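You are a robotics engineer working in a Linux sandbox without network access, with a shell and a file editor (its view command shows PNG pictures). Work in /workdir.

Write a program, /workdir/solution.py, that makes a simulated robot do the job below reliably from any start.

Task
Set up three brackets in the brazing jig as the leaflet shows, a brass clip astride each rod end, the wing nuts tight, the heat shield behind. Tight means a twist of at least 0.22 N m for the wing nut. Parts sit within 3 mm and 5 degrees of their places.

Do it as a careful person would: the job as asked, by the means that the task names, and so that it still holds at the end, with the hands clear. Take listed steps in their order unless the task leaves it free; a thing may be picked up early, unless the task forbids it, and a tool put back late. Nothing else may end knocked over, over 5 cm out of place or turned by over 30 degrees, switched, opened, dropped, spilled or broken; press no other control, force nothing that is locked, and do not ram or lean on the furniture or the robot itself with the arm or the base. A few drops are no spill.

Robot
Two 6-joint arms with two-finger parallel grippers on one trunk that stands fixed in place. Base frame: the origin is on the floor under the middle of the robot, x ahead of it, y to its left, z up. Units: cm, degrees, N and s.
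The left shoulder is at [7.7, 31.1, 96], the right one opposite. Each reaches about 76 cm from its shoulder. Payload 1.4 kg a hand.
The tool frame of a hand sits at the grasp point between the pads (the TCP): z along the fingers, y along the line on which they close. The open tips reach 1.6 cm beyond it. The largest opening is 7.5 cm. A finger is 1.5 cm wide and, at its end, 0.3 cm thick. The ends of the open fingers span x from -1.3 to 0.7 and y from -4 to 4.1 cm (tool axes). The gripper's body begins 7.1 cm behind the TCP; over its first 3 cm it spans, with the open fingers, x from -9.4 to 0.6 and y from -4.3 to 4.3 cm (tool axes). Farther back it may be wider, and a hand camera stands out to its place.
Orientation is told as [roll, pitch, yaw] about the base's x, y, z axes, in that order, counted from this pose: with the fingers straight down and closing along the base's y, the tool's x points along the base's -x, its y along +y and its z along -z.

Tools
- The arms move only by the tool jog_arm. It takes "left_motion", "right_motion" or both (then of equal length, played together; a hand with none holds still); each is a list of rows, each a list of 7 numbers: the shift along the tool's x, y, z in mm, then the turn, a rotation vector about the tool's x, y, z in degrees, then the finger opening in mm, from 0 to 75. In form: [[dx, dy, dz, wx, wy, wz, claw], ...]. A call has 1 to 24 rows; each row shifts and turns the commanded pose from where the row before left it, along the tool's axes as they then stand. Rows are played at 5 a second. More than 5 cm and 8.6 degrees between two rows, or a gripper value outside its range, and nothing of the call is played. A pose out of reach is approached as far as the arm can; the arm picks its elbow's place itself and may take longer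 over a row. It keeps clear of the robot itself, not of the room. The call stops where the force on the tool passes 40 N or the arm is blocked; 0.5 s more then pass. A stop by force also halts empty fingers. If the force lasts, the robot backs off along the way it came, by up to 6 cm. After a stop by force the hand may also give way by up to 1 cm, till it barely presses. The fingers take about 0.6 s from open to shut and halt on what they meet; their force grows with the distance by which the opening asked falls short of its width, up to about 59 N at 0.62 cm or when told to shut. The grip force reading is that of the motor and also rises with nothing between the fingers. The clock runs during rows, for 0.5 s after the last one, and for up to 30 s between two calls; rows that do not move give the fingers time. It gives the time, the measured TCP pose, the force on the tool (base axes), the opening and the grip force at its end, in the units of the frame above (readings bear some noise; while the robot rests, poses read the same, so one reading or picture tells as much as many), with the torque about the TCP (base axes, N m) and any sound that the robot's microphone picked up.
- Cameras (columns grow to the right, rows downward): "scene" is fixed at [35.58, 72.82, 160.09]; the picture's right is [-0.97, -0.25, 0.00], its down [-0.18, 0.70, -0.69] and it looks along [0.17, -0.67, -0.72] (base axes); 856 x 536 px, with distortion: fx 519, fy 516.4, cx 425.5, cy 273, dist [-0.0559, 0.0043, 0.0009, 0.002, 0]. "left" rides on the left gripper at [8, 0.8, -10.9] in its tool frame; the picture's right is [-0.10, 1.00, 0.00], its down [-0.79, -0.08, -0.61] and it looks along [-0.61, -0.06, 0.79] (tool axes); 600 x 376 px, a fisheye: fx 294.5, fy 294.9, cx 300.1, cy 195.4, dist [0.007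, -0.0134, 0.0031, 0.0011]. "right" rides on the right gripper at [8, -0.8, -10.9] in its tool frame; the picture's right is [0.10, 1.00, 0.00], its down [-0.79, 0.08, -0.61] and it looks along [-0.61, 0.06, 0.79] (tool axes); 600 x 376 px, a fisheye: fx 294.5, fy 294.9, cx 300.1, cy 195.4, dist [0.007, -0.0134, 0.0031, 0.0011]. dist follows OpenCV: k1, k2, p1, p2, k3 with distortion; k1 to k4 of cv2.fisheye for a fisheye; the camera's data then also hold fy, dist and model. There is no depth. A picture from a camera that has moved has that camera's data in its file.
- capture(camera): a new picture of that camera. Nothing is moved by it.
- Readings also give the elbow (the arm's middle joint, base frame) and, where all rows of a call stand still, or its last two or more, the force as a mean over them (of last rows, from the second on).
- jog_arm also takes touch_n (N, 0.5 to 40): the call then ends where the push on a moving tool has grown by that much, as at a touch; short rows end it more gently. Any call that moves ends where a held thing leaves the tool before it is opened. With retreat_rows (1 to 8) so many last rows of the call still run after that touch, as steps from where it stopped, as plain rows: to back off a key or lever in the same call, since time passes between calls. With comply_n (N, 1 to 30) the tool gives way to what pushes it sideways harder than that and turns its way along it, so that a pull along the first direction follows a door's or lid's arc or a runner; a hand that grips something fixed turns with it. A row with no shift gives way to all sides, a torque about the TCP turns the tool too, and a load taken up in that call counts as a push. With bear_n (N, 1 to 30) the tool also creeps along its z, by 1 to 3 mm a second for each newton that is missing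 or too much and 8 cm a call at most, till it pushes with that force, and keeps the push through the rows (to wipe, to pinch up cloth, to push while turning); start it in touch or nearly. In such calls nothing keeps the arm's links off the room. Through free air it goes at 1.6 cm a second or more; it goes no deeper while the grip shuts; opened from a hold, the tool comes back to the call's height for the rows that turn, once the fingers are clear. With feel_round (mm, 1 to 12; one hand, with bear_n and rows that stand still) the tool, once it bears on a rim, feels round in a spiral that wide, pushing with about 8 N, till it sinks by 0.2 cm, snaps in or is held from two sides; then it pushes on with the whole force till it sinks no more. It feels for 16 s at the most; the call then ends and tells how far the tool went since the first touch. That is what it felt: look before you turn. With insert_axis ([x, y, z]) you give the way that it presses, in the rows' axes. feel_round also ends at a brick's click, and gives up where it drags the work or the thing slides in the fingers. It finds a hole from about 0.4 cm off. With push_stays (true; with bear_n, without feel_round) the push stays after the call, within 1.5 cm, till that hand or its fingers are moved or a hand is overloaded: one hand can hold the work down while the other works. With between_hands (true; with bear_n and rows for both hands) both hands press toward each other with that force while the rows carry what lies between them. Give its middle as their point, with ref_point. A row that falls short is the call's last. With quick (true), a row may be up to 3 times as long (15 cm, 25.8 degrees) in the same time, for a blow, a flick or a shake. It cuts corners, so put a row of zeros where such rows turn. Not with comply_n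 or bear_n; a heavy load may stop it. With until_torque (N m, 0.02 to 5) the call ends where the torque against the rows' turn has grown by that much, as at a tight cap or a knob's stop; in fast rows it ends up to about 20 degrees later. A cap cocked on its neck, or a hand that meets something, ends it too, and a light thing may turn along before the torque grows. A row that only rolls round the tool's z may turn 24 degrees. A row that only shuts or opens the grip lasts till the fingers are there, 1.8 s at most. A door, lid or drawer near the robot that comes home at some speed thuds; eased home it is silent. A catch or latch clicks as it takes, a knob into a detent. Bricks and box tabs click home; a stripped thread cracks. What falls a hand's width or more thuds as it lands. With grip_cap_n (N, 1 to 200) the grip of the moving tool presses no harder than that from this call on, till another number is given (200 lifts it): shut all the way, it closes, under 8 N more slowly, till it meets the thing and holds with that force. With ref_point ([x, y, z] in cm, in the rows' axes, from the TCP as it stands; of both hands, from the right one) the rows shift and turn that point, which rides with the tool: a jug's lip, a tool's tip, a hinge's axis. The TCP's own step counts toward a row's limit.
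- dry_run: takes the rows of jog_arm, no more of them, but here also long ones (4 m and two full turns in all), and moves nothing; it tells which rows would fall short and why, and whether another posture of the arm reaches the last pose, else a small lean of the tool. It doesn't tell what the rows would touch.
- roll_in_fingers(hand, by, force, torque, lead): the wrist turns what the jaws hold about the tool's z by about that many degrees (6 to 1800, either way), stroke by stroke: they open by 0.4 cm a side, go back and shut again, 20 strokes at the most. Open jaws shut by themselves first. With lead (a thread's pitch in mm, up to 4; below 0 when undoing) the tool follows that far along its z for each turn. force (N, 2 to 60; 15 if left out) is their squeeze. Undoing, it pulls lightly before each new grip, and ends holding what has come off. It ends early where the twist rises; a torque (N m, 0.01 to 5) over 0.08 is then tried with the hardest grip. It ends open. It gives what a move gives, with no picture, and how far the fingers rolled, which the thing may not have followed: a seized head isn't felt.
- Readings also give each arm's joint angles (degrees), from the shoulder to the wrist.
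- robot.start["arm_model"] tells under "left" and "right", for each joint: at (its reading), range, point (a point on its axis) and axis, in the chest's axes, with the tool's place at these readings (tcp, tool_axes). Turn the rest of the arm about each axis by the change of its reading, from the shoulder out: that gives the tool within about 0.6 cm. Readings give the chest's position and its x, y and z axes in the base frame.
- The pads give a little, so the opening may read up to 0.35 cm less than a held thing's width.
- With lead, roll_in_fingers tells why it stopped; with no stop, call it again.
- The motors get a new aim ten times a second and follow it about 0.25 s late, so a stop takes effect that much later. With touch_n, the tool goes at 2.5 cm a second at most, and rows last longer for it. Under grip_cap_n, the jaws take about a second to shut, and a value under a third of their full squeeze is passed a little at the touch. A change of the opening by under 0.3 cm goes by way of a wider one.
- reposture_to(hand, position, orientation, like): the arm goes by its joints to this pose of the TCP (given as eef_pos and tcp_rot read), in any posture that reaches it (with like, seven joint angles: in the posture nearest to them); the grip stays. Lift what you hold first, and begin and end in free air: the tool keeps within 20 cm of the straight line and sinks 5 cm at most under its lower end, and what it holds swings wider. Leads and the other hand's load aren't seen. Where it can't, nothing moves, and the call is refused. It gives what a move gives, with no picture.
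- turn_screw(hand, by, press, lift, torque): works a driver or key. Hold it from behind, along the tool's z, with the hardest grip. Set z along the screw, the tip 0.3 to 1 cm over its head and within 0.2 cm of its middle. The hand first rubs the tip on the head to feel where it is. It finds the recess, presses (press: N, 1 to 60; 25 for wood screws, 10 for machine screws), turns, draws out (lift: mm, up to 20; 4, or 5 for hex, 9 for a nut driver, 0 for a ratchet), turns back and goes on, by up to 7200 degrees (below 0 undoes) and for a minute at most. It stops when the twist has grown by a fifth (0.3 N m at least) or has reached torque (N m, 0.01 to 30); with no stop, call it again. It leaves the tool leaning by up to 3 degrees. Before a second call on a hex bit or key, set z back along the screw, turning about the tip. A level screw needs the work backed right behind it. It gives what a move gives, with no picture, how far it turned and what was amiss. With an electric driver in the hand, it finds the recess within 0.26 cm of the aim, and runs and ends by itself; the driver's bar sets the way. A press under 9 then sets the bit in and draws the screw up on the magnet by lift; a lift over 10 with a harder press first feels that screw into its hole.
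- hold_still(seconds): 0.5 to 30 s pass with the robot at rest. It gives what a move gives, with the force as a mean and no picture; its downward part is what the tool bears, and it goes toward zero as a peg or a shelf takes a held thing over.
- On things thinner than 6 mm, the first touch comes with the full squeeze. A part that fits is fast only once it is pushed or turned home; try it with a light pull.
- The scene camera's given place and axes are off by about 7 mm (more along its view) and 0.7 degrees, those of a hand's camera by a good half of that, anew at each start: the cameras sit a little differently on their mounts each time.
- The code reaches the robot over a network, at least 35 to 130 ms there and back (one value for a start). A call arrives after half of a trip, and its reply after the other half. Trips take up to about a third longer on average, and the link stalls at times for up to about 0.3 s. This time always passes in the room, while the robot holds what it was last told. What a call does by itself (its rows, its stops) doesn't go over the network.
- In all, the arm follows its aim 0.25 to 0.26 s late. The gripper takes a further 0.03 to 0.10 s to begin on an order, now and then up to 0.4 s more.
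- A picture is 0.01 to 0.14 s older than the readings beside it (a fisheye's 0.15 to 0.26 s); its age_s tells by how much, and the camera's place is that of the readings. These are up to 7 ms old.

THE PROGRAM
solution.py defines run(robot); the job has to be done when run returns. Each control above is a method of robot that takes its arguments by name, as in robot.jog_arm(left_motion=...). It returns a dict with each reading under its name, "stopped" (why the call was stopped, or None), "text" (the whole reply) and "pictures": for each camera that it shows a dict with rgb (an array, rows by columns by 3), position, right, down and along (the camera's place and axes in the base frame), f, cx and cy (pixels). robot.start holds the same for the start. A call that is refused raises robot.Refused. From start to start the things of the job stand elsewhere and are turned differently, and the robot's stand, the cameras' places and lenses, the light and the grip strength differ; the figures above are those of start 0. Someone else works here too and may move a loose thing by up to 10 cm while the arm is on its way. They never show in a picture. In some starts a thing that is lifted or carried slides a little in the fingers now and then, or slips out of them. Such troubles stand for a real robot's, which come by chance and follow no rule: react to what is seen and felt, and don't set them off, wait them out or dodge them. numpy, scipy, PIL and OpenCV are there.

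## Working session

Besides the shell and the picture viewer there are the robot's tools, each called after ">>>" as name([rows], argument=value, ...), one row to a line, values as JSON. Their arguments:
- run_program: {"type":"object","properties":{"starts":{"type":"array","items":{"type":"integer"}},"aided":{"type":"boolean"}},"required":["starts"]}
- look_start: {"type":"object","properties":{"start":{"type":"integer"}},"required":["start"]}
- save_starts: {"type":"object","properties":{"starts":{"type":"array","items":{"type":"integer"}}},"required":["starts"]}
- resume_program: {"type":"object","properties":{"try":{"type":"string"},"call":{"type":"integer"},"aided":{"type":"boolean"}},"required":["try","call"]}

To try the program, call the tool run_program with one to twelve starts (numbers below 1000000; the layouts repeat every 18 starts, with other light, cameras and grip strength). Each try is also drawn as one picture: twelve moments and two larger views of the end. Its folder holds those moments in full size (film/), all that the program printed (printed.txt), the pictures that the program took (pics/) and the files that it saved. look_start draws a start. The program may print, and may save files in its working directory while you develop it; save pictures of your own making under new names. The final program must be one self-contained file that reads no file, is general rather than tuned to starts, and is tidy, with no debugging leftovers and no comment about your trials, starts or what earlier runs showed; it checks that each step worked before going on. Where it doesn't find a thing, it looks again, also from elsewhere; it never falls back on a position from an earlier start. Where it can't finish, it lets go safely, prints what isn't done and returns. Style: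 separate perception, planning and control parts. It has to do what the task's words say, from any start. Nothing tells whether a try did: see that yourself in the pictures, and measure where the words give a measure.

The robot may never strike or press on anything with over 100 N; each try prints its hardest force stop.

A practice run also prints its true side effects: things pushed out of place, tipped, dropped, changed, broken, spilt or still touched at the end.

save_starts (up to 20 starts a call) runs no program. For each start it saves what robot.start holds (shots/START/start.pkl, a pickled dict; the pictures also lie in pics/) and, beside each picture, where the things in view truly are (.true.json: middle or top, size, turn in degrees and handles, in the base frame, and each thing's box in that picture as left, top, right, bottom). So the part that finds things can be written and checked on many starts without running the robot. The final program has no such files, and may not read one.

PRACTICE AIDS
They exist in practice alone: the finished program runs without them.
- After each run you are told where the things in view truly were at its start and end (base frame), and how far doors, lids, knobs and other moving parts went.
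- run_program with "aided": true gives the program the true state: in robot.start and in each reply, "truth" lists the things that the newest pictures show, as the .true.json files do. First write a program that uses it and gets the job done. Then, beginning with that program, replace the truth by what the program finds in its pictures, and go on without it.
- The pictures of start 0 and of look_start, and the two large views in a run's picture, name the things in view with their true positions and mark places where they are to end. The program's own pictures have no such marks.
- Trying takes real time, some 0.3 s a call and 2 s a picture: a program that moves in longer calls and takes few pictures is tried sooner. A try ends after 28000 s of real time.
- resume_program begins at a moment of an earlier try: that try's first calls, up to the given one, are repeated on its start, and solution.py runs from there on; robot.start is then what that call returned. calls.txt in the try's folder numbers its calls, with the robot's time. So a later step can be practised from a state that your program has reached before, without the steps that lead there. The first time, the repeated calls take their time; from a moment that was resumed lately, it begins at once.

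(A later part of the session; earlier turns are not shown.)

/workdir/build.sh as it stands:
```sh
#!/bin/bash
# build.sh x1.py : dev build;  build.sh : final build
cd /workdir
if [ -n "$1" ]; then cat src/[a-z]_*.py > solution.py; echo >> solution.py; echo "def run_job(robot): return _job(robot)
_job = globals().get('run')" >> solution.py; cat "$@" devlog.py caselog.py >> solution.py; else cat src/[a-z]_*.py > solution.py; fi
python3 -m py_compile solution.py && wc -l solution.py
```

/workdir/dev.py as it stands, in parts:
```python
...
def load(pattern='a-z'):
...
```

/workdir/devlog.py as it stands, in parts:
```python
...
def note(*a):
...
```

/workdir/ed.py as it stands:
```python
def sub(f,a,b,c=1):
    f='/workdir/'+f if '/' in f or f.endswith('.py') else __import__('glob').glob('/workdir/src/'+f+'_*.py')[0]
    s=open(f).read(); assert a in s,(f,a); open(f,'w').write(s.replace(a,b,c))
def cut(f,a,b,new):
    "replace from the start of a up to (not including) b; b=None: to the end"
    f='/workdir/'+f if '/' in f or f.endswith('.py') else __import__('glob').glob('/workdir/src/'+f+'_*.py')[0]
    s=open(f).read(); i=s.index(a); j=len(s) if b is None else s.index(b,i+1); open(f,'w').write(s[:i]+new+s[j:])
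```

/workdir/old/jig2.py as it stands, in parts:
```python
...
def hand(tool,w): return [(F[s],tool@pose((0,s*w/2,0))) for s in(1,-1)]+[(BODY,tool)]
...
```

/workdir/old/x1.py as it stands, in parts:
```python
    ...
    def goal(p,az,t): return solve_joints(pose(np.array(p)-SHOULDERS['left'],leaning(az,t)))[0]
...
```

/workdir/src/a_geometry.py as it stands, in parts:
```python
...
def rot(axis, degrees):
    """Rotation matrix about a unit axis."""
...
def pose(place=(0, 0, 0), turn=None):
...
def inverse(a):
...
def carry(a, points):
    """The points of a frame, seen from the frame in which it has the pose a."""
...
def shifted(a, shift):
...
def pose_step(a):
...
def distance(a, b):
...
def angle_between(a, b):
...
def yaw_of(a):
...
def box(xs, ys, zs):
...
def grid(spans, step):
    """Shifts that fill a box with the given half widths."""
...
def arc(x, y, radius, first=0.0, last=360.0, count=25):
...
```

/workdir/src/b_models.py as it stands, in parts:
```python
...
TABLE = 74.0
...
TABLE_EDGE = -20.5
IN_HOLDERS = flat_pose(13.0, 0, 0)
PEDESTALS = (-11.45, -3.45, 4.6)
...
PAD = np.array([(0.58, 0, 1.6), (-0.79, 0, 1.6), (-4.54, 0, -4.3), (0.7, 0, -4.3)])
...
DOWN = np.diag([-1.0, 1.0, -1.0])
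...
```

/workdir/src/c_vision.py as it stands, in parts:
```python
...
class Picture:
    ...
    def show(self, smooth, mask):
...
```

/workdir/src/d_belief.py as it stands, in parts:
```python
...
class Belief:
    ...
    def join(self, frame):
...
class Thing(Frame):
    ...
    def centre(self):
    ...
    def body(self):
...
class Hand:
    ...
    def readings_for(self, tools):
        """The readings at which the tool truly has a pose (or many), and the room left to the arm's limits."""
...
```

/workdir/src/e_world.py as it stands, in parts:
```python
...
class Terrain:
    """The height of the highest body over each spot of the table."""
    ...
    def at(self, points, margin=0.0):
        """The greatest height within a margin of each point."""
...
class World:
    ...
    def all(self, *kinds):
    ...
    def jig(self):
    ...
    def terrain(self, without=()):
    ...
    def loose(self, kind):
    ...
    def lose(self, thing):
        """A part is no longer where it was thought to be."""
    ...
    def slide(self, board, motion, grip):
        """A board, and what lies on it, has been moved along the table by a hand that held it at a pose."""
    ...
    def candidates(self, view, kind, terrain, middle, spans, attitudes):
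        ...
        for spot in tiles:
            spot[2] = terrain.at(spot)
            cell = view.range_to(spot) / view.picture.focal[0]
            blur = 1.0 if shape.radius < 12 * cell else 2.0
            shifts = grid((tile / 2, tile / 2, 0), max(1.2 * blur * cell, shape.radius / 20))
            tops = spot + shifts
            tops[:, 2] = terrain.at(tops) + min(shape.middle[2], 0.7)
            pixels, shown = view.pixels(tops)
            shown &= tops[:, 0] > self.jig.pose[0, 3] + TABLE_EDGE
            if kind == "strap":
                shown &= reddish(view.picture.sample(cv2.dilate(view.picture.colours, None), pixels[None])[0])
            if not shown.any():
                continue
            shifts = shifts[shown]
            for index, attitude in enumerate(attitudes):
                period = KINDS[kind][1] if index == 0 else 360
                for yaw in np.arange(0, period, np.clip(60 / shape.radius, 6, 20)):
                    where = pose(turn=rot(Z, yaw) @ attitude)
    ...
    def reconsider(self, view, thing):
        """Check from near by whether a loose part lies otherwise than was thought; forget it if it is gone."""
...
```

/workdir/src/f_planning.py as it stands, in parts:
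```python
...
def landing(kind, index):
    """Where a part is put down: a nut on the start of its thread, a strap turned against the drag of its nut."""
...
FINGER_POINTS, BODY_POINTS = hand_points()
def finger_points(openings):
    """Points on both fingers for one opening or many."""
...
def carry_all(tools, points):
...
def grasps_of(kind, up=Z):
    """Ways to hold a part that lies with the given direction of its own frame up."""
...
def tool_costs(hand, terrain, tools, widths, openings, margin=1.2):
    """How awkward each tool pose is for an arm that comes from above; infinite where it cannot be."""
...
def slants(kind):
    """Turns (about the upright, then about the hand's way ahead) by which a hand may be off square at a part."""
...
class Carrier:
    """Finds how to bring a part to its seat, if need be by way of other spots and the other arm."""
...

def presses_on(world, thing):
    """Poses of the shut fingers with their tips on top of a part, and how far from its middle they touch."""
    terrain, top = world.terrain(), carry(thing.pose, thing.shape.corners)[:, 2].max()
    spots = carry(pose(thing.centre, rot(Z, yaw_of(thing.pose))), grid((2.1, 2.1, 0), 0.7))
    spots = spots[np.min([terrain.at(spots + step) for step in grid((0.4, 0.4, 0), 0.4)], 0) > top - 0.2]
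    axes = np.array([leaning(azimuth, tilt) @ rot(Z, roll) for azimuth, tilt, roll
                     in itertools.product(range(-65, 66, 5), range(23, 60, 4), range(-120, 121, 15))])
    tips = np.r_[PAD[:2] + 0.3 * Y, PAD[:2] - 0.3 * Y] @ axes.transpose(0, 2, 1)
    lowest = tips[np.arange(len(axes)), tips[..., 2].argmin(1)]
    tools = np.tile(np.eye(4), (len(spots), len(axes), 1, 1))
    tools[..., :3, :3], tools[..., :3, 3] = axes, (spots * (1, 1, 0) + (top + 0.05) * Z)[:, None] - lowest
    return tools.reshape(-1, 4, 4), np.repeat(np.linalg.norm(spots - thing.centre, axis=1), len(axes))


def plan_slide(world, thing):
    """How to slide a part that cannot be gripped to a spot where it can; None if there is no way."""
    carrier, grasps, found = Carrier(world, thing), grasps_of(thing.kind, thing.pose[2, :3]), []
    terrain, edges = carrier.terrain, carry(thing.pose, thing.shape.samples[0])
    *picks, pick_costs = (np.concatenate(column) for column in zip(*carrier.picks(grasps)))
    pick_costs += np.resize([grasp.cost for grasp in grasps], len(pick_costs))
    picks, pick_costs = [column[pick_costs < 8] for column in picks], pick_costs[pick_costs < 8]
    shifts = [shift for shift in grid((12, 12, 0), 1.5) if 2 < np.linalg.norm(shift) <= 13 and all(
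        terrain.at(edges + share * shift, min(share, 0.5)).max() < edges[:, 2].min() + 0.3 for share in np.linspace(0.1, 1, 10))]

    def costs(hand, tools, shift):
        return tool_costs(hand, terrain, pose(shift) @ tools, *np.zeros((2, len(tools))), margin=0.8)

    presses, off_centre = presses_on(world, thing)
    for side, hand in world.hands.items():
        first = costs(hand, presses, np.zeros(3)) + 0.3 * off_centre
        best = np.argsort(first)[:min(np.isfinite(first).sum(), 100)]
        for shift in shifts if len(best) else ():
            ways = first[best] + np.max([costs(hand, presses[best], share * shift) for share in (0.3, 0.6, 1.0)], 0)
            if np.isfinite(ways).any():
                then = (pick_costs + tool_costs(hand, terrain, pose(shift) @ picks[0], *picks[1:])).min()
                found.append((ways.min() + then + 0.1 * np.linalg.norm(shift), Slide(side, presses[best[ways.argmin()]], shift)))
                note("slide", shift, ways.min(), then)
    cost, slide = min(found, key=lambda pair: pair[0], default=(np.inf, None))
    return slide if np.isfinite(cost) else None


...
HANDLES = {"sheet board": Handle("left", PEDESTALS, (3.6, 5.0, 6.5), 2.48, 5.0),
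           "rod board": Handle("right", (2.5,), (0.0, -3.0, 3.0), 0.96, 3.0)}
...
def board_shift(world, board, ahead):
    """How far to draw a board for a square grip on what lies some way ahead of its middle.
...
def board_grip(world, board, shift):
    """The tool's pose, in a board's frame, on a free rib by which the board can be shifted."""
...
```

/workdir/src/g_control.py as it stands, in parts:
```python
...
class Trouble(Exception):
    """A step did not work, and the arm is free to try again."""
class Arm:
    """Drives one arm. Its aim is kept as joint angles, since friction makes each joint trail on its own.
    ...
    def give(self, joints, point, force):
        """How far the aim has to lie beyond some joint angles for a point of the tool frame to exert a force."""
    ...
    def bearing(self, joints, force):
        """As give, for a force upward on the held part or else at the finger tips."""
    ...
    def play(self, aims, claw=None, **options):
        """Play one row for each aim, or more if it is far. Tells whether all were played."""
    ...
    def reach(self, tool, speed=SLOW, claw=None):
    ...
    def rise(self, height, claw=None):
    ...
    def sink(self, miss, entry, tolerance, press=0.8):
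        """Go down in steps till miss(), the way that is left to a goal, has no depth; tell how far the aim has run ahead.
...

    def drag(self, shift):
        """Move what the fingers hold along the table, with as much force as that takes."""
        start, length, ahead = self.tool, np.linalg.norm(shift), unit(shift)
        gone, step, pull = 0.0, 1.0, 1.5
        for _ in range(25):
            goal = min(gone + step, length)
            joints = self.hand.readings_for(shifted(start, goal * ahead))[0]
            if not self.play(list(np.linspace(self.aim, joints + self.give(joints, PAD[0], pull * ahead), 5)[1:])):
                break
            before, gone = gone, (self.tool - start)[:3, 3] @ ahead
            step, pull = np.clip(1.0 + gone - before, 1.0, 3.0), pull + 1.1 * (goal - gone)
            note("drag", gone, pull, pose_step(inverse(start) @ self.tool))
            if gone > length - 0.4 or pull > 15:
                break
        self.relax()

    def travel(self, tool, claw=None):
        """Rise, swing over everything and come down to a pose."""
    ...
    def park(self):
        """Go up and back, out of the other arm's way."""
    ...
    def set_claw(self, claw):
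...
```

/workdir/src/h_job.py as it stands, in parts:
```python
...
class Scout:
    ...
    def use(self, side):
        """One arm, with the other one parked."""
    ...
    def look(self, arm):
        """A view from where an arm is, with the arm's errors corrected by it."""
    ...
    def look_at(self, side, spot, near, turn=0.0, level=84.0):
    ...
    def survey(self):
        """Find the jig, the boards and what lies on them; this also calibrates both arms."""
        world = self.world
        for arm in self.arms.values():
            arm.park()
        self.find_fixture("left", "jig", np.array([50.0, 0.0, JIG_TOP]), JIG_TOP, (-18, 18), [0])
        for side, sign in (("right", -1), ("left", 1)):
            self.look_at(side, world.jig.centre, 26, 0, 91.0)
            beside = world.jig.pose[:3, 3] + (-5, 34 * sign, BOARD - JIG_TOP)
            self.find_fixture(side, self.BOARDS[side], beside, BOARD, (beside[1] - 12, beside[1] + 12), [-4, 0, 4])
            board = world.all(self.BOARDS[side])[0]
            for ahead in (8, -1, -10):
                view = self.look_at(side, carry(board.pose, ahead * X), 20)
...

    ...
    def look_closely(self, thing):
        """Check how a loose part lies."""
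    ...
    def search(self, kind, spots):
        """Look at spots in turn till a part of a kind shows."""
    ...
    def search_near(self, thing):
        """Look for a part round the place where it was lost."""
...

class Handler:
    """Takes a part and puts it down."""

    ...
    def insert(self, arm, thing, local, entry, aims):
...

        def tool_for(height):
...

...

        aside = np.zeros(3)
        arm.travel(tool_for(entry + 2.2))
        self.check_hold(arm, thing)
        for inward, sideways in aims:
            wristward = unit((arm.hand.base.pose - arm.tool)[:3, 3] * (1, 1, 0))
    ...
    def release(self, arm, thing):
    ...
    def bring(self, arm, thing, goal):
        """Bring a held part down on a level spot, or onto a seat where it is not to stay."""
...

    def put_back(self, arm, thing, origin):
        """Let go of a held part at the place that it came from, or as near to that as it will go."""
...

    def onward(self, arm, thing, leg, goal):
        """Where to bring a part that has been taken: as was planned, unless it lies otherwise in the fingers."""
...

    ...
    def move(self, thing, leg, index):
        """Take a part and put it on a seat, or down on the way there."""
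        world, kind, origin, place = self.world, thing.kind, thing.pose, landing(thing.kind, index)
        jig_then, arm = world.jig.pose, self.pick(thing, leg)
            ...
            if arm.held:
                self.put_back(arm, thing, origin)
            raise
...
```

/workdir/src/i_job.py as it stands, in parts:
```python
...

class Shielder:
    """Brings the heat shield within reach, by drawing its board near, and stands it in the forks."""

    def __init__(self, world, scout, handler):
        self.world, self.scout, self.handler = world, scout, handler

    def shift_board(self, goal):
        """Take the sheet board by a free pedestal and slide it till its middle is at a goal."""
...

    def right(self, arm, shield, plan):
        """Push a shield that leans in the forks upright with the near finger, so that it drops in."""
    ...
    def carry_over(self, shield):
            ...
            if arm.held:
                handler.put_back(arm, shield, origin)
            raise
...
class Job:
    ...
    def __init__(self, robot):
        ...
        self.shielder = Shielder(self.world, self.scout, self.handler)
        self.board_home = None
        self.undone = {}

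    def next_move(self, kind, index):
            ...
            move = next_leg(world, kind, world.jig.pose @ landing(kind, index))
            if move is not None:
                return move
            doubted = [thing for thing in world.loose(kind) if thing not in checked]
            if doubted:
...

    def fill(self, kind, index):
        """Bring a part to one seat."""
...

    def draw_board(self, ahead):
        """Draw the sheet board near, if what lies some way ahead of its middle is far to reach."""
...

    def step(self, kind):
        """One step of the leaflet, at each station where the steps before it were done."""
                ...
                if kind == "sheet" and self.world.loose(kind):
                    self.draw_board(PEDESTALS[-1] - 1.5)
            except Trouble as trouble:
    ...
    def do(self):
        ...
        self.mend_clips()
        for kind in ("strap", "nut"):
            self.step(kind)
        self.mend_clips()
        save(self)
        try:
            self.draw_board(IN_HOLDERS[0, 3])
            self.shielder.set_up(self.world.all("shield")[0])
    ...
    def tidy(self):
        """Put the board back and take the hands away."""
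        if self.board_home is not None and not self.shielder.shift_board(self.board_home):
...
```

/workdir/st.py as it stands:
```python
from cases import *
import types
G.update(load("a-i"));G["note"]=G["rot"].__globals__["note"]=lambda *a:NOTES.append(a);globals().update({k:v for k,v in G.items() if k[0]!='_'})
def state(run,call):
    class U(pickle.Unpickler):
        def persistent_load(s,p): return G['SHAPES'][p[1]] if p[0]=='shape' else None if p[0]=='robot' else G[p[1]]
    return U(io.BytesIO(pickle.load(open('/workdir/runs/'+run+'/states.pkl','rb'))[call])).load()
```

```bash
cd /workdir; cat > e.py <<'E'
from ed import *
sub('f','''    shifts = [shift for shift in grid((12, 12, 0), 1.5) if 2 < np.linalg.norm(shift) <= 13 and all(
        terrain.at(edges + share * shift, min(share, 0.5)).max() < edges[:, 2].min() + 0.3 for share in np.linspace(0.1, 1, 10))]

''','''
    def is_level(shift):
        ground = [terrain.at(edges + share * shift, min(share, 0.5)) - edges[:, 2].min() for share in np.linspace(0.1, 1, 10)]
        return np.abs(ground).max() < 0.3 and (edges + shift)[:, 0].min() > world.jig.pose[0, 3] + TABLE_EDGE + 1

''')
sub('f','''    presses, off_centre = presses_on(world, thing)
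''','''    shifts = [shift for shift in grid((12, 12, 0), 1.5) if 2 < np.linalg.norm(shift) <= 13 and is_level(shift)]
    presses, off_centre = presses_on(world, thing)
''')
sub('f','''def presses_on(world, thing):''','''def lies_behind(world, thing):
    """Whether a part lies on the table beyond the jig and the boards."""
    return thing.centre[0] > world.jig.pose[0, 3] + 10 and carry(thing.pose, thing.shape.corners)[:, 2].min() < TABLE + 0.4


def is_cramped(world, thing, leg):
    """Whether a part had better be slid to another spot than taken where it lies."""
    return lies_behind(world, thing) and (angle_between(thing.pose @ leg.grasp.tool, leg.tool) > 17 or thing.failures > 1)


def presses_on(world, thing):''')
sub('f','''    cost, slide = min(found, key=lambda pair: pair[0], default=(np.inf, None))
    return slide if np.isfinite(cost) else None''','''    cost, slide = min(found, key=lambda pair: pair[0], default=(np.inf, None))
    return slide if np.isfinite(cost) else None''')
sub('g','''    def drag(self, shift):
        """Move what the fingers hold along the table, with as much force as that takes."""''','''    def drag(self, shift, press=0.0):
        """Move what the fingers hold or press on along the table, with as much force as that takes."""''')
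sub('g','''joints + self.give(joints, PAD[0], pull * ahead), 5)[1:])):''','''joints + self.give(joints, PAD[0], pull * ahead - press * Z), 5)[1:])):''')
sub('g','''    def drag(self''','''    def press_down(self, force):
        """Press on what lies just under the finger tips."""
        return self.play([*np.linspace(self.aim, self.readings + self.bearing(self.readings, -force), 5)[1:]])

    def drag(self''')
cut('i','class Shielder:','    def right(self','''class Shielder:
    """Stands the heat shield in the forks."""

    def __init__(self, world, scout, handler):
        self.world, self.scout, self.handler = world, scout, handler

''')
sub('h','class Handler:','''class Slider:
    """Slides the boards, and parts that cannot be gripped where they lie, along the table."""

    PRESS = 2.5
    MOST_SLIDES = 6

    def __init__(self, world, scout):
        self.world, self.scout = world, scout
        self.homes, self.slides = {}, 0

    def shift_board(self, board, goal):
        """Take a board by a rib and slide it till its middle is at a goal."""
        world, handle = self.world, HANDLES[board.kind]
        for _ in range(3):
            shift = (goal - board.pose[:3, 3]) * (1, 1, 0)
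            grip = board_grip(world, board, shift) if np.linalg.norm(shift) > 1.2 else None
            if grip is None:
                break
            arm = self.scout.use(handle.side)
            arm.travel(shifted(board.pose @ grip, Handler.HOVER * Z), handle.opening)
            self.scout.look(arm)
            arm.reach(shifted(board.pose @ grip, 0.1 * Z))
            arm.set_claw(handle.width - 0.58)
            note("handle", arm.hand.opening)
            if abs(arm.hand.opening - handle.width) < 0.35:
                start = arm.tool
                arm.drag(shift)
                world.slide(board, arm.tool @ inverse(start), start)
            arm.set_claw(handle.opening)
            arm.rise(Handler.HOVER)
            self.scout.look_at(handle.side, board.centre, 28)
            note("board", board.pose[:3, 3], yaw_of(board.pose))
        return np.linalg.norm((goal - board.pose[:3, 3])[:2]) < 2.0

    def draw(self, board, ahead):
        """Draw a board near, if what lies some way ahead of its middle is far to reach."""
        self.homes.setdefault(board, board.pose[:3, 3].copy())
        self.shift_board(board, board.pose[:3, 3] + board_shift(self.world, board, ahead))

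    def restore(self, board):
        """Put a board back where it stood. Tells if it is there."""
        return board not in self.homes or self.shift_board(board, self.homes[board])

    def free(self, thing):
        """Slide a part, with the shut fingers pressed on it, to where it can be gripped. Tells if that was tried."""
        world = self.world
        if self.slides >= self.MOST_SLIDES or thing.merit < 0.6:
            return False
        if lies_behind(world, thing):
            self.draw(min(world.all(*HANDLES), key=lambda board: distance(board.pose, thing.pose)), 12.0)
        plan = plan_slide(world, thing)
        if plan is None:
            return False
        self.slides += 1
        arm, press = self.scout.use(plan.side), inverse(thing.pose) @ plan.tool
        note("press", thing.centre, plan.shift, carry(plan.tool, PAD[0]), arm.hand.readings_for(plan.tool)[1])
        arm.travel(shifted(plan.tool, Handler.HOVER * Z), 0.0)
        if world.reconsider(self.scout.look(arm), thing) and distance(thing.pose @ press, plan.tool) < 0.8:
            arm.reach(shifted(thing.pose @ press, 0.6 * Z))
            self.scout.look(arm)
            arm.reach(thing.pose @ press, Arm.GENTLE)
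            arm.press_down(self.PRESS)
            note("pressed", pose_step(inverse(thing.pose @ press) @ arm.tool))
            start = arm.tool
            arm.drag(plan.shift, self.PRESS)
            thing.local = inverse(thing.parent.pose) @ shifted(thing.pose, (arm.tool - start)[:3, 3] * (1, 1, 0))
            arm.rise(Handler.HOVER)
            world.lose(thing)
        if thing not in world.things:
            self.scout.search_near(thing)
        return True


class Handler:''')
sub('i','''        self.board_home = None
''','''        self.slider = Slider(self.world, self.scout)
''')
cut('i','''            if move is not None:
                return move
            doubted''','    def fill(','''            if move is not None and not is_cramped(world, *move):
                return move
            doubted = [thing for thing in world.loose(kind) if thing not in checked]
            if doubted:
                checked.append(doubted[0])
                self.scout.look_closely(doubted[0])
            elif not any(map(self.slider.free, [move[0]] if move else world.loose(kind))):
                if move is not None:
                    return move
                if not self.scout.search(kind, spots):
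                    raise Trouble(f"a {kind} lies out of reach" if world.loose(kind) else f"no further {kind} was found")

''')
cut('i','    def draw_board(self, ahead):','    def step(','')
sub('i','''                    self.draw_board(PEDESTALS[-1] - 1.5)''','''                    self.slider.draw(self.world.all("sheet board")[0], PEDESTALS[-1] - 1.5)''')
sub('i','''            self.draw_board(IN_HOLDERS[0, 3])''','''            self.slider.draw(self.world.all("sheet board")[0], IN_HOLDERS[0, 3])''')
sub('i','''        for kind in ("strap", "nut"):
            self.step(kind)
''','''        self.step("strap")
        self.slider.restore(self.world.all("rod board")[0])
        self.step("nut")
''')
cut('i','''        """Put the board back''','''        for arm in self.arms.values():
            arm.park()


def run''','''        """Put the boards back and take the hands away."""
        for board in self.world.all(*HANDLES):
            if not self.slider.restore(board):
                self.undone["the " + board.kind] = "it is not back in its place"
''')
sub('e','''            shown &= tops[:, 0] > self.jig.pose[0, 3] + TABLE_EDGE
''','''            shown &= (tops[:, 0] > self.jig.pose[0, 3] + TABLE_EDGE) | (terrain.at(tops) > TABLE + 0.5)
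''')
cut('h','    def put_back(self','    def onward(','''    def put_back(self, arm, thing, origin, tool):
        """Let go of a held part where it was taken, or else with the hand where it was then."""
        try:
            self.bring(arm, thing, origin)
        except Trouble:
            if not arm.held:
                raise
            arm.travel(shifted(tool, (self.HOVER + 1) * Z))
            arm.sink(lambda: (tool - arm.tool)[:3, 3], self.HOVER, 1.0, 0.4)
        self.release(arm, thing)
        self.world.reconsider(self.scout.look(arm), thing)

''')
sub('h','''        world, kind, origin, place = self.world, thing.kind, thing.pose, landing(thing.kind, index)''','''        world, kind, origin, place = self.world, thing.kind, thing.pose, landing(thing.kind, index)''')
sub('h','''self.put_back(arm, thing, origin)''','''self.put_back(arm, thing, origin, leg.tool)''')
sub('i','''handler.put_back(arm, shield, origin)''','''handler.put_back(arm, shield, origin, tool)''')
sub('h','''        aside = np.zeros(3)
        arm.travel(tool_for(entry + 2.2))''','''        aside = np.zeros(3)
        if arm.hand.readings_for(tool_for(0))[1] < -1:
            raise Trouble(f"the {thing.kind} has shifted too far in the fingers")
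        arm.travel(tool_for(entry + 2.2))''')
E
python3 e.py; cat > xc.py <<'E'
MAXCALLS=130
def main(robot):
    y=robot.start['right_eef_pos'][1]
    run,call=('033_start4',134) if abs(robot.start['clock']-CLOCK4)<3 else ('033_start7',135)
    J=restore(robot,run,call);W=J.world;J.slider=Slider(W,J.scout)
    for t in W.all('strap'):
        if t.centre[0]<60: t.seat=9
    try: J.fill('strap',2)
    except Trouble as e: print(e)
    J.slider.restore(W.all('rod board')[0])
E
grep -E '^13[345] ' runs/033_start4/calls.txt runs/033_start7/calls.txt
```

```text
runs/033_start4/calls.txt:133 229.7 s hold_still
runs/033_start4/calls.txt:134 229.7 s capture
runs/033_start4/calls.txt:135 259.4 s jog_arm
runs/033_start7/calls.txt:133 233.3 s jog_arm
runs/033_start7/calls.txt:134 234.4 s hold_still
runs/033_start7/calls.txt:135 234.5 s capture
```

```bash
cd /workdir; cat > xc.py <<'E'
MAXCALLS=150
def main(robot):
    J=restore(robot,*FROM);W=J.world;J.slider=Slider(W,J.scout)
    for t in W.all('strap'):
        if t.centre[0]<60: t.seat=9
    try: J.fill('strap',2)
    except Trouble as e: print(e)
    J.slider.restore(W.all('rod board')[0])
FROM=('033_start7',135)
E
./build.sh xc.py
```

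```text
2801 solution.py
```

>>> resume_program(try="033_start7", call=135, aided=true)

```text
start 7: the program ran to its end; ended at 532 s after 150 calls; force stops 0; side effects: none; picture: runs/034_start7/film.png
truly, at the start (base frame, cm): sheet offcut middle [46.0, 35.4, 75.9], turned -87.0 degrees; bent rod middle [61.5, -29.2, 76.2], turned -87.0 degrees; clamp strap middle [70.5, -21.2, 74.7], turned 172.0 degrees; brass clip middle [46.7, 26.1, 75.3], turned -89.0 degrees; brass clip middle [46.8, 21.3, 75.3], turned -96.0 degrees; sheet offcut middle [53.9, 35.6, 75.9], turned -92.0 degrees; bent rod middle [61.9, -37.4, 76.2], turned -90.0 degrees; clamp strap middle [43.9, -55.5, 74.7], turned -134.0 degrees; brass clip middle [54.2, 26.3, 75.3], turned -82.0 degrees; brass clip middle [54.3, 21.5, 75.3], turned -89.0 degrees; sheet offcut middle [61.9, 35.8, 75.9], turned -88.0 degrees; bent rod middle [62.2, -45.6, 76.2], turned -86.0 degrees; clamp strap middle [51.5, -43.2, 75.6], turned -127.0 degrees; brass clip middle [61.7, 26.5, 75.3], turned -75.0 degrees; brass clip middle [61.8, 21.7, 75.3], turned -82.0 degrees; heat shield middle [70.6, 30.9, 78.7], turned -89.0 degrees
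truly, at the end (base frame, cm): sheet offcut middle [46.0, 35.4, 75.9], turned -87.0 degrees; bent rod middle [55.5, 5.9, 82.5], turned -90.0 degrees; clamp strap middle [70.5, -21.5, 74.7], turned 172.0 degrees; brass clip middle [46.7, 26.1, 75.3], turned -89.0 degrees; brass clip middle [46.8, 21.3, 75.3], turned -96.0 degrees; sheet offcut middle [53.9, 35.6, 75.9], turned -92.0 degrees; bent rod middle [55.5, -5.6, 82.5], turned -90.0 degrees; clamp strap middle [43.9, -55.5, 74.7], turned -134.0 degrees; brass clip middle [54.2, 26.3, 75.3], turned -82.0 degrees; brass clip middle [54.3, 21.5, 75.3], turned -89.0 degrees; sheet offcut middle [61.9, 35.8, 75.9], turned -88.0 degrees; bent rod middle [55.5, -17.1, 82.5], turned -90.0 degrees; clamp strap middle [41.1, -43.3, 75.6], turned -126.0 degrees; brass clip middle [61.7, 26.5, 75.3], turned -75.0 degrees; brass clip middle [61.8, 21.7, 75.3], turned -82.0 degrees; heat shield middle [70.6, 30.9, 78.7], turned -89.0 degrees
real 433 cpu 71 calls 151
```

```bash
cd /workdir; python3 notes.py 034_start7 '^(leg|trouble|grip|drag|handle|board|press|slide|STOP|resync|other|wider)'; cat ov.py
```

```text
8 handle .96 | 9 drag .81 1.71 [.06 .81 .01 .32 .30 .13] | 10 drag 2.58 1.75 [.05 2.59 .02 -.28 .45 .05] | 11 drag 5.41 1.69 [0 5.41 .05 -.43 .68 .27] | 12 drag 8.41 1.69 [-.11 8.41 .10 -.35 .69 .27] | 13 drag 10.91 1.58 [-.18 10.91 .06 -.65 .69 .27] | 19 board [43.65 -37.99 74.88] 2.15 | 19 slide [-1.50 -12.00 0] 6.17 .71 | 19 slide [-1.50 -10.50 0] 4.84 .71 | 19 slide [.00 -7.50 0] 5.91 2.34 | 19 slide [.00 -6.00 0] 5.04 3.90 | 19 slide [.00 -4.50 0] 4.12 6.09 | 19 slide [.00 -3.00 0] 3.46 7.87 | 19 slide [1.50 -1.50 0] 6.38 inf | 19 press [70.36 -21.39 74.68] [-1.50 -10.50 0] [70.62 -21.46 75.57] 8.73 | 28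 pressed [.15 -.53 .43 1.59 -.50 -2.00] | 29 drag 1.49 .96 [1.26 -.40 -.89 1.01 .52 -.20] | 30 drag 4.10 .83 [3.39 .53 -2.66 -.24 .71 .77] | 31 drag 7.44 .46 [5.31 .47 -5.41 -.66 1.34 1.96] | 32 drag 10.60 .29 [7.19 .20 -7.93 -.84 1.31 1.90] | 43 slide [-1.50 -12.00 0] 6.39 .71 | 43 slide [-1.50 -10.50 0] 5.06 .71 | 43 slide [-1.50 -9.00 0] 3.75 .71 | 43 slide [.00 -7.50 0] 6.06 2.35 | 43 slide [.00 -6.00 0] 5.14 3.39 | 43 slide [.00 -4.50 0] 4.24 5.99 | 43 slide [.00 -3.00 0] 3.56 6.78 | 43 slide [1.50 -1.50 0] 6.47 inf | 43 press [70.46 -21.49 74.68] [-1.50 -9.00 0] [70.73 -21.55 75.56] 8.62 | 51 pressed [.28 -.42 .36 .82 -.52 -1.54] | 52 drag 1.64 .80 [1.38 -.36 -1.00 1.17 .39 -.35] | 53 drag 4.37 .70 [3.42 .62 -2.97 -.39 .23 .87] | 54 drag 7.51 .54 [5.22 .58 -5.55 -.68 .70 2.07] | 55 drag 9.21 .44 [6.18 .50 -6.95 -.90 .86 2.27] | 66 slide [-1.50 -12.00 0] 5.31 .71 | 66 slide [-1.50 -10.50 0] 4.40 .71 | 66 slide [-1.50 -9.00 0] 3.55 .71 | 66 slide [.00 -7.50 0] 5.89 2.32 | 66 slide [.00 -6.00 0] 3.43 3.34 | 66 slide [.00 -4.50 0] 2.75 5.90 | 66 slide [.00 -3.00 0] 2.28 6.67 | 66 slide [1.50 -1.50 0] 6.29 inf | 66 press [70.41 -21.53 74.69] [-1.50 -9.00 0] [70.67 -21.60 75.57] 8.94 | 74 pressed [.01 -.41 .36 1.29 -.45 -2.05] | 75 drag 1.25 1.22 [1.09 -.33 -.73 1.18 .32 -.28] | 76 drag 3.98 .70 [3.32 .73 -2.57 -.59 1.36 1.28] | 77 drag 7.32 .33 [5.23 .71 -5.31 -.79 1.28 1.94] | 78 drag 9.32 .11 [6.34 .71 -6.98 -1.00 1.37 2.20] | 89 wider strap .72 .75 [-.14 -.02 0 .02 -.17 1.31] | 89 slide [-1.50 -12.00 0] 5.34 .71 | 89 slide [-1.50 -10.50 0] 4.08 .71 | 89 slide [-1.50 -9.00 0] 3.13 .71 | 89 slide [.00 -7.50 0] 5.92 2.36 | 89 slide [.00 -6.00 0] 3.98 3.16 | 89 slide [.00 -4.50 0] 3.24 4.96 | 89 slide [.00 -3.00 0] 2.71 7.01 | 89 slide [1.50 -1.50 0] 6.72 inf | 89 press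 [70.40 -21.70 74.68] [-1.50 -9.00 0] [71.36 -21.86 75.56] 6.76 | 97 pressed [.22 .01 .27 .17 -.25 .07] | 98 drag 1.95 .45 [1.92 0 -.93 .47 1.29 .66] | 99 drag 4.51 .89 [3.79 .15 -2.74 -.46 -.45 .72] | 100 drag 7.60 .79 [5.82 -.08 -5.07 -.97 .04 1.86] | 101 drag 9.30 .60 [6.92 -.23 -6.36 -1.10 .59 2.16] | 112 slide [-1.50 -12.00 0] 5.24 .71 | 112 slide [-1.50 -10.50 0] 4.35 .71 | 112 slide [-1.50 -9.00 0] 3.80 .71 | 112 slide [.00 -7.50 0] 5.84 2.33 | 112 slide [.00 -6.00 0] 5.08 3.91 | 112 slide [.00 -4.50 0] 4.36 5.95 | 112 slide [.00 -3.00 0] 3.66 6.75 | 112 slide [1.50 -1.50 0] 6.56 inf | 112 press [70.39 -21.59 74.69] [-1.50 -9.00 0] [71.40 -20.51 75.94] 9.95 | 120 pressed [-.05 -.30 .21 -.59 -.23 -.54] | 121 drag 1.26 1.21 [-1.18 -.20 -.48 -1.68 .21 .21] | 122 drag 3.79 .92 [-3.20 -1.90 -1.40 .53 -.88 1.07] | 123 drag 6.69 1.03 [-5.38 -2.79 -3.12 .40 .14 1.14] | 124 drag 9.35 .78 [-7.47 -3.52 -4.58 1.15 -.26 1.15] | 135 slide [-1.50 -12.00 0] 5.26 .71 | 135 slide [-1.50 -10.50 0] 4.36 .71 | 135 slide [-1.50 -9.00 0] 3.80 .71 | 135 slide [.00 -7.50 0] 5.85 2.34 | 135 slide [.00 -6.00 0] 5.08 3.90 | 135 slide [.00 -4.50 0] 4.35 5.96 | 135 slide [.00 -3.00 0] 3.66 6.76 | 135 slide [1.50 -1.50 0] 6.56 inf | 135 press [70.37 -21.58 74.69] [-1.50 -9.00 0] [71.38 -20.51 75.94] 9.97 | 143 pressed [-.12 -.24 .16 -.39 -.44 -.19] | 144 drag 1.23 1.24 [-1.15 -.25 -.45 -1.59 .15 .29] | 145 drag 3.83 .84 [-3.24 -1.99 -1.37 .91 -1.07 1.16] | 146 drag 6.75 .93 [-5.47 -2.82 -3.08 .83 -.12 1.43] | 147 drag 9.29 .75 [-7.47 -3.51 -4.48 1.21 -.50 1.32] | 
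"ov.py RUN calls [halfspan] [nolines]: pictures with the belief after them drawn in"
from dev import *
import os
globals().update(load('a-e'))
d,L,N=runlog(sys.argv[1]);r=int(sys.argv[3]) if len(sys.argv)>3 else 130
S=pickle.load(open(d+'/snaps.pkl','rb')) if os.path.exists(d+'/snaps.pkl') and len(sys.argv)<5 else {}
caps=[i for i,l in enumerate(L) if l[0]=='capture'];calls=[int(x) for x in sys.argv[2].split(',')] if sys.argv[2][0]!='-' else caps[int(sys.argv[2]):]
fs=sorted(glob.glob(d+'/pics/*.png'),key=lambda x:int(x.split('/')[-1].split('_')[0]));fs=fs[len(fs)-len(caps):];ims=[]
Wd=600 if len(calls)<5 else 420
for c in calls:
    i=max(k for k in caps if k<=c);cam=L[i][1]['camera'];p=dict(L[i][2]['pictures'][cam]);p['rgb']=cv2.imread(fs[caps.index(i)])[...,::-1].copy();P=Picture(p);O=[]
    if i in S:
        side,C,T,w,th=S[i];*f,palm=hand_bodies(T,w);O=[Outline(P,C,[(SHAPES[k],q) for k,q in th]+f,[palm])]
    h=min(int(r*.7),188);cy=max(170,h) if h<188 else 188
    im=draw(P,O,Wd/(2*r),(300-r,cy-h,300+r,cy+h));cv2.putText(im,str(i),(5,20),0,.7,(0,255,255),2);ims.append(im)
mont(ims,'v/a.png',2 if len(ims) in(2,4) else min(3,len(ims)))
```

```bash
cd /workdir; python3 - <<'E'
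import pickle,numpy as np
np.set_printoptions(precision=2,suppress=True,linewidth=200)
L,N=pickle.load(open('runs/034_start7/log.pkl','rb'))
for j in list(range(22,36))+list(range(117,127)):
    n,k,r=L[j]
    if n!='capture': print(j,n,len(k.get('right_motion',[])),np.array(r['right_eef_pos']),np.array(r['right_joint angles']),np.array(r['right_wrist_force']),r.get('stopped'))
E
python3 ov.py 034_start7 22,25,117,37 200
```

```text
22 hold_still 0 [ 70.11 -22.03  79.11] [ -1.6  74.1   0.   44.   24.4  41.3 -72.7] [-1.1  0.2  3.5] None
24 jog_arm 5 [ 70.36 -21.94  77.4 ] [ -1.5  76.1   0.   44.4  21.   41.2 -72.6] [-0.2 -1.1  3.4] None
25 hold_still 0 [ 70.37 -21.93  77.39] [ -1.5  76.1   0.   44.4  21.   41.2 -72.6] [-1.3 -0.1  3.4] None
27 jog_arm 6 [ 70.57 -21.91  76.94] [ -1.5  76.7   0.   44.9  19.   40.9 -72.5] [ 1.8 -0.1  3.9] None
28 jog_arm 4 [ 70.76 -21.93  76.35] [ -1.5  77.3   0.   45.6  16.7  41.  -72.3] [5.8 0.2 4.7] None
29 jog_arm 4 [ 71.   -23.47  76.05] [ -2.9  77.8   0.   45.3  16.4  40.9 -73.1] [-6.7  4.3  8.7] None
30 jog_arm 4 [ 69.88 -25.93  74.94] [ -5.5  78.    0.   46.2  19.6  39.2 -76.7] [11.4  0.6 -1.3] None
31 jog_arm 4 [ 69.12 -29.19  74.93] [ -8.8  78.4   0.   44.2  25.5  37.9 -80.5] [-3.6  2.4  2.8] None
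32 jog_arm 4 [ 68.64 -32.3   74.93] [-12.1  80.6   0.   39.   32.5  36.2 -85.5] [-10.4   5.2   4.5] None
33 jog_arm 1 [ 68.66 -32.1   75.05] [-12.   80.4   0.   39.4  32.1  35.8 -85.7] [10.9 -3.2 -0.7] None
34 jog_arm 5 [ 68.53 -31.87  77.29] [-11.8  78.    0.   38.8  35.8  35.6 -85.8] [12.9 -3.6 -5.5] None
35 jog_arm 21 [ 61.31 -31.48  87.28] [-1.7 59.4  0.  40.5 56.8 89.7  0.7] [13.7 -1.5  0.3] None
117 hold_still 0 [ 71.56 -21.21  78.76] [-2.9 77.5  0.  47.   9.5 59.9 82. ] [-7.3 -0.3  9.2] None
119 jog_arm 11 [ 71.04 -21.49  76.42] [-2.8 78.9  0.  47.6  9.5 62.  80. ] [-6.5 -0.2  3.5] None
120 jog_arm 4 [ 71.   -21.42  76.08] [-2.7 79.2  0.  48.   8.4 62.  80. ] [-9.6 -1.5  9.3] None
121 jog_arm 4 [ 71.07 -22.71  76.02] [-4.2 79.2  0.  49.5  5.8 60.4 79.9] [4.5 1.7 5.8] None
122 jog_arm 4 [ 70.22 -25.13  74.94] [-6.4 79.   0.  50.4  8.1 60.3 77.8] [11.5  1.1 -0.3] None
123 jog_arm 4 [ 69.46 -27.94  74.94] [-9.6 79.   0.  50.5  9.6 57.  75.1] [4.4 2.9 0. ] None
124 jog_arm 4 [ 68.92 -30.54  74.91] [-12.2  79.1   0.   49.3  12.8  56.   72.3] [-9.5  5.3  4.8] None
125 jog_arm 1 [ 68.92 -30.34  75.06] [-12.1  79.    0.   49.5  12.5  55.7  72.3] [ 9.4 -2.6 -1.1] None
126 jog_arm 5 [ 68.81 -30.3   77.35] [-12.   75.2   0.   51.9  13.8  55.7  72.2] [11.6 -2.8 -4.2] None
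```

View /workdir/v/a.png

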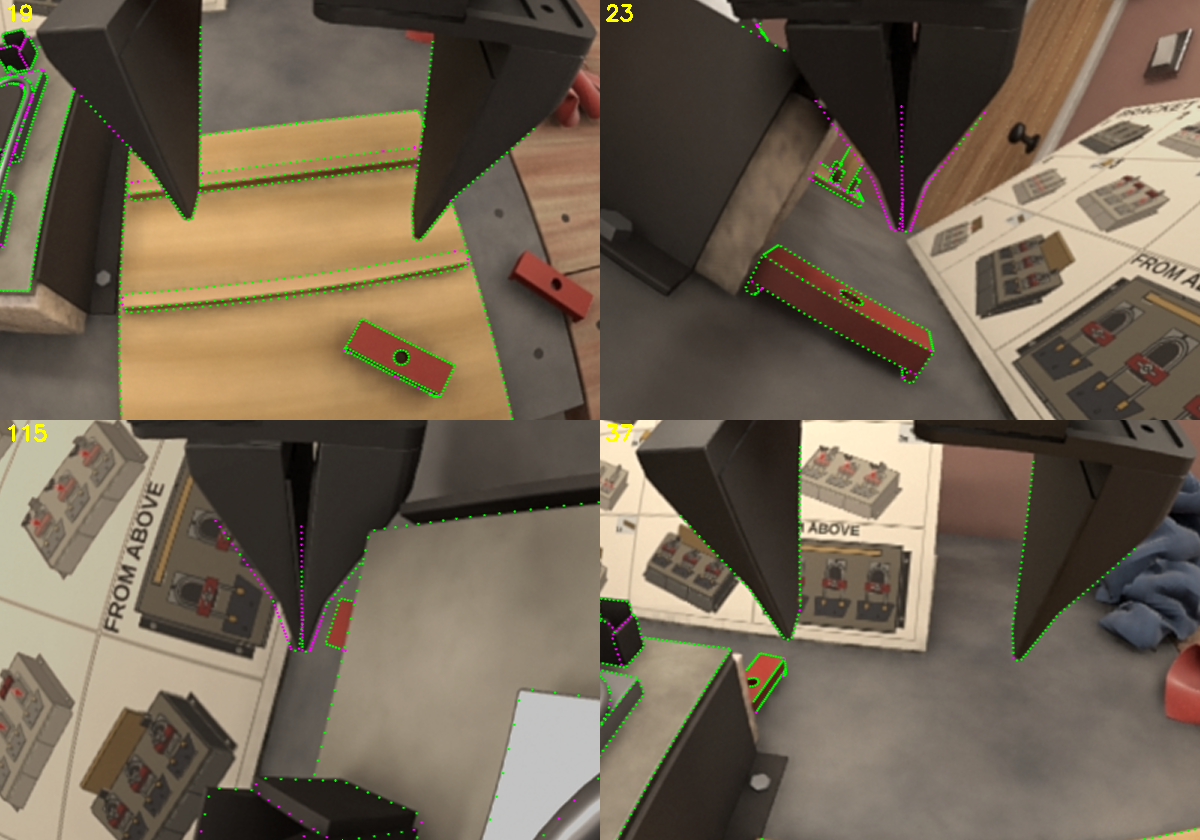

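```bash
cd /workdir; cat > t45.py <<'E'
from st import *
rng=np.random.default_rng(0)
for run,call in (('033_start4',134),('033_start7',135)):
    J=state(run,call);W=J.world;far=max(W.all('strap'),key=lambda t:t.centre[0])
    W.slide(W.all('rod board')[0],pose((-10,0,0)),W.all('rod board')[0].pose)
    hand=W.hands['right'];terr=W.terrain([far]);own=Terrain([far.body])
    n=30000;A=np.c_[rng.uniform(-10,70,n),rng.uniform(30,62,n),rng.uniform(-140,140,n)]
    R=Rotation.from_euler('ZY',np.c_[A[:,0],-A[:,1]],degrees=True).as_matrix()@DOWN@Rotation.from_euler('z',A[:,2:],degrees=True).as_matrix()
    op=rng.choice([0,3.5,7.5],n);sg=rng.choice([-1,1],n)
    tips=(PAD[:2]+(sg*(op/2+.15))[:,None,None]*Y)@R.transpose(0,2,1);low=tips[np.arange(n),tips[...,2].argmin(1)]
    FP=finger_points(op)
    ok=((FP@R.transpose(0,2,1))[...,2].min(1)>low[:,2]-.4);R,low,FP,A,op,sg=R[ok],low[ok],FP[ok],A[ok],op[ok],sg[ok];n=len(R)
    print(run,far.centre,n)
    ys=np.arange(round(far.centre[1])+4,round(far.centre[1])-4.1,-1);print('   ',' '.join('%5d'%y for y in ys));show={}
    for x in np.arange(75,67,-1.):
        row=''
        for y in ys:
            T=np.tile(np.eye(4),(n,1,1));T[:,:3,:3]=R;T[:,:3,3]=np.array([x,y,74.65])-low
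            room=hand.readings_for(T)[1];k=np.flatnonzero(room>2);body=carry_all(T[k],BODY_POINTS);clear=(body[...,2]-terr.at(body,.8)).min(1)
            k,clear=k[clear>0],clear[clear>0]
            if len(k):
                F=carry_all(T[k],FP[k]);good=(F[...,2]-terr.at(F,.4)).min(1)>0;k,clear=k[good],clear[good]
            mark='*' if own.at(np.array([x,y,0]))>74.1 else ' '
            if len(k):
                q=np.minimum(clear/1.0,room[k]/8);b=q.argmax();row+=' %4.1f%s'%(q[b],mark);show[x,y]=(A[k[b]].round(),op[k[b]]*sg[k[b]])
            else: row+='    -'+mark
        print('%3d'%x,row)
    for p in ((72,-20),(71,-20),(73,-20),(72,-26),(72,-28),(72,-24),(69,-27),(70,-22)):
        if p in show: print(p,show[p])
E
time python3 t45.py
```

```text
033_start4 [ 70.57 -26.08  74.72] 20516
      -22   -23   -24   -25   -26   -27   -28   -29   -30
 75   0.0   0.0   0.5   0.6   1.3   1.8   1.8   2.1   2.3 
 74     -   0.4   1.0   1.2   1.2   1.5   1.6   1.8   2.4 
 73     -     -     -     -   0.2   0.7   1.4   1.9   2.3 
 72     -     -     -     -   0.2   0.7   1.9   1.9   2.6 
 71     -     -*    -*    -*    -*  1.0*  1.7*  2.2*  2.7 
 70     -     -*    -*    -*    -*  0.6*  1.6*  2.4*  2.8 
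 69     -     -     -     -     -   1.1   1.2   2.4   3.2 
 68     -     -     -     -     -   0.6   1.6   2.1   3.2 
(72, -26) (array([ 43.,  61., -26.]), np.float64(7.5))
(72, -28) (array([ 27.,  58., 108.]), np.float64(-7.5))
(69, -27) (array([38., 55., 89.]), np.float64(-7.5))
033_start7 [ 70.36 -21.4   74.68] 20481
      -17   -18   -19   -20   -21   -22   -23   -24   -25
 75     -     -     -   1.0   1.5   1.5   1.6   1.6   2.2 
 74     -     -   0.7   0.9   0.9   1.2   1.4   1.7   2.1 
 73     -     -     -     -   0.1*  1.0*  1.7   2.0   2.2 
 72     -     -     -     -   0.3*  0.9*  2.0   2.0   2.3 
 71     -     -     -     -   0.2*  0.9*  1.8   2.7   2.6 
 70     -     -     -     -   0.5*  0.6*  1.8   2.5   3.0 
 69     -     -     -     -     -*  0.6*  1.3   2.6   3.0 
 68     -     -     -     -     -*    -*  1.4   2.0   3.3 
(72, -24) (array([ 26.,  57., 112.]), np.float64(-7.5))
(70, -22) (array([31., 51., 88.]), np.float64(-7.5))
real	0m9.091s
user	0m8.359s
sys	0m1.102s
```

```bash
cd /workdir; cat > t46.py <<'E'
from st import *
g=rot.__globals__
palm0=box(np.linspace(-9.4, 0.9, 6), np.linspace(-4.6, 4.6, 5), (-6.8,));palm1=box((-9.4, 0.9), (-6, 0, 6), (-10, -14))
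camera = np.array([8.6, 0.0, -11.7]) + grid((1, 1, 1), 1) * (1.1, 1.9, 1.1) @ rot(Y, 38);stalk=box((2, 4, 6), (0,), (-11.5,));wrist=box((-7.5, -1.3), (-3.2, 3.2), (-17, -20))
disc=lambda r,z:np.c_[arc(-4.4,0,r,count=13)[:-1],np.full(12,z)]
V={'all':[palm0,palm1,camera,stalk,wrist],'no palm1':[palm0,camera,stalk,wrist],'round':[disc(5,-7.1),disc(5,-10),disc(4,-14),camera,stalk,wrist],'cam only':[camera,stalk,wrist],'no cam':[palm0,palm1,wrist]}
for run,call in (('033_start4',134),('033_start7',135)):
    J=state(run,call);W=J.world;far=max(W.all('strap'),key=lambda t:t.centre[0])
    W.slide(W.all('rod board')[0],pose((-10,0,0)),W.all('rod board')[0].pose)
    hand=W.hands['right'];terr=W.terrain([far]);car=Carrier(W,far);grasps=grasps_of('strap',far.pose[2,:3])
    picks,widths,openings,sc=(np.concatenate(col) for col in zip(*car.picks(grasps)));pc=sc+np.resize([x.cost for x in grasps],len(picks));S=np.repeat(slants('strap'),len(grasps),0)
    u=np.isfinite(pc)
    for name,pts in V.items():
        g['BODY_POINTS']=np.concatenate(pts);out=''
        for m in (1.2,.5):
            c=pc[u]+tool_costs(hand,terr,picks[u],widths[u],openings[u],m);b=c.argmin()
            out+=' | m%.1f %.1f'%(m,c[b])+(' %s at %s room %.0f'%(S[u][b],carry(inverse(far.pose)@picks[u][b],PAD[0]).round(1),hand.readings_for(picks[u][b])[1]) if np.isfinite(c[b]) else '')
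        print(run,name,out)
E
time python3 t46.py; ls runs/034_start7/film | head -20
```

```text
033_start4 all  | m1.2 inf | m0.5 11.6 [10 29] at [-0.   2.7  1.1] room 3
033_start4 no palm1  | m1.2 inf | m0.5 11.6 [10 29] at [-0.   2.7  1.1] room 3
033_start4 round  | m1.2 11.9 [10 29] at [-0.   2.7  1.1] room 3 | m0.5 10.7 [10 29] at [-0.   2.8  1.1] room 6
033_start4 cam only  | m1.2 11.9 [10 29] at [-0.   2.7  1.1] room 3 | m0.5 10.7 [10 29] at [-0.   2.8  1.1] room 6
033_start4 no cam  | m1.2 7.1 [ 0 22] at [ 1.  -0.   1.7] room 4 | m0.5 6.7 [-10  22] at [ 1.  -0.   1.7] room 12
033_start7 all  | m1.2 inf | m0.5 12.8 [20 29] at [ 0.  -0.7  1.3] room 3
033_start7 no palm1  | m1.2 inf | m0.5 12.8 [20 29] at [ 0.  -0.7  1.3] room 3
033_start7 round  | m1.2 inf | m0.5 10.8 [30  0] at [ 0.  -3.5  0.6] room 2
033_start7 cam only  | m1.2 10.8 [30  0] at [ 0.  -3.5  0.6] room 2 | m0.5 9.0 [30  0] at [-0.  -2.   0.6] room 11
033_start7 no cam  | m1.2 10.5 [ 0 29] at [ 0.  -0.5  1. ] room 2 | m0.5 10.2 [ 0 29] at [ 0.  -0.5  1. ] room 2
00_0s.png
01_25s.png
02_50s.png
03_67s.png
04_105s.png
05_135s.png
06_174s.png
07_224s.png
08_286s.png
09_348s.png
10_441s.png
11_532s.png
real	0m3.713s
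user	0m4.061s
sys	0m0.248s
```

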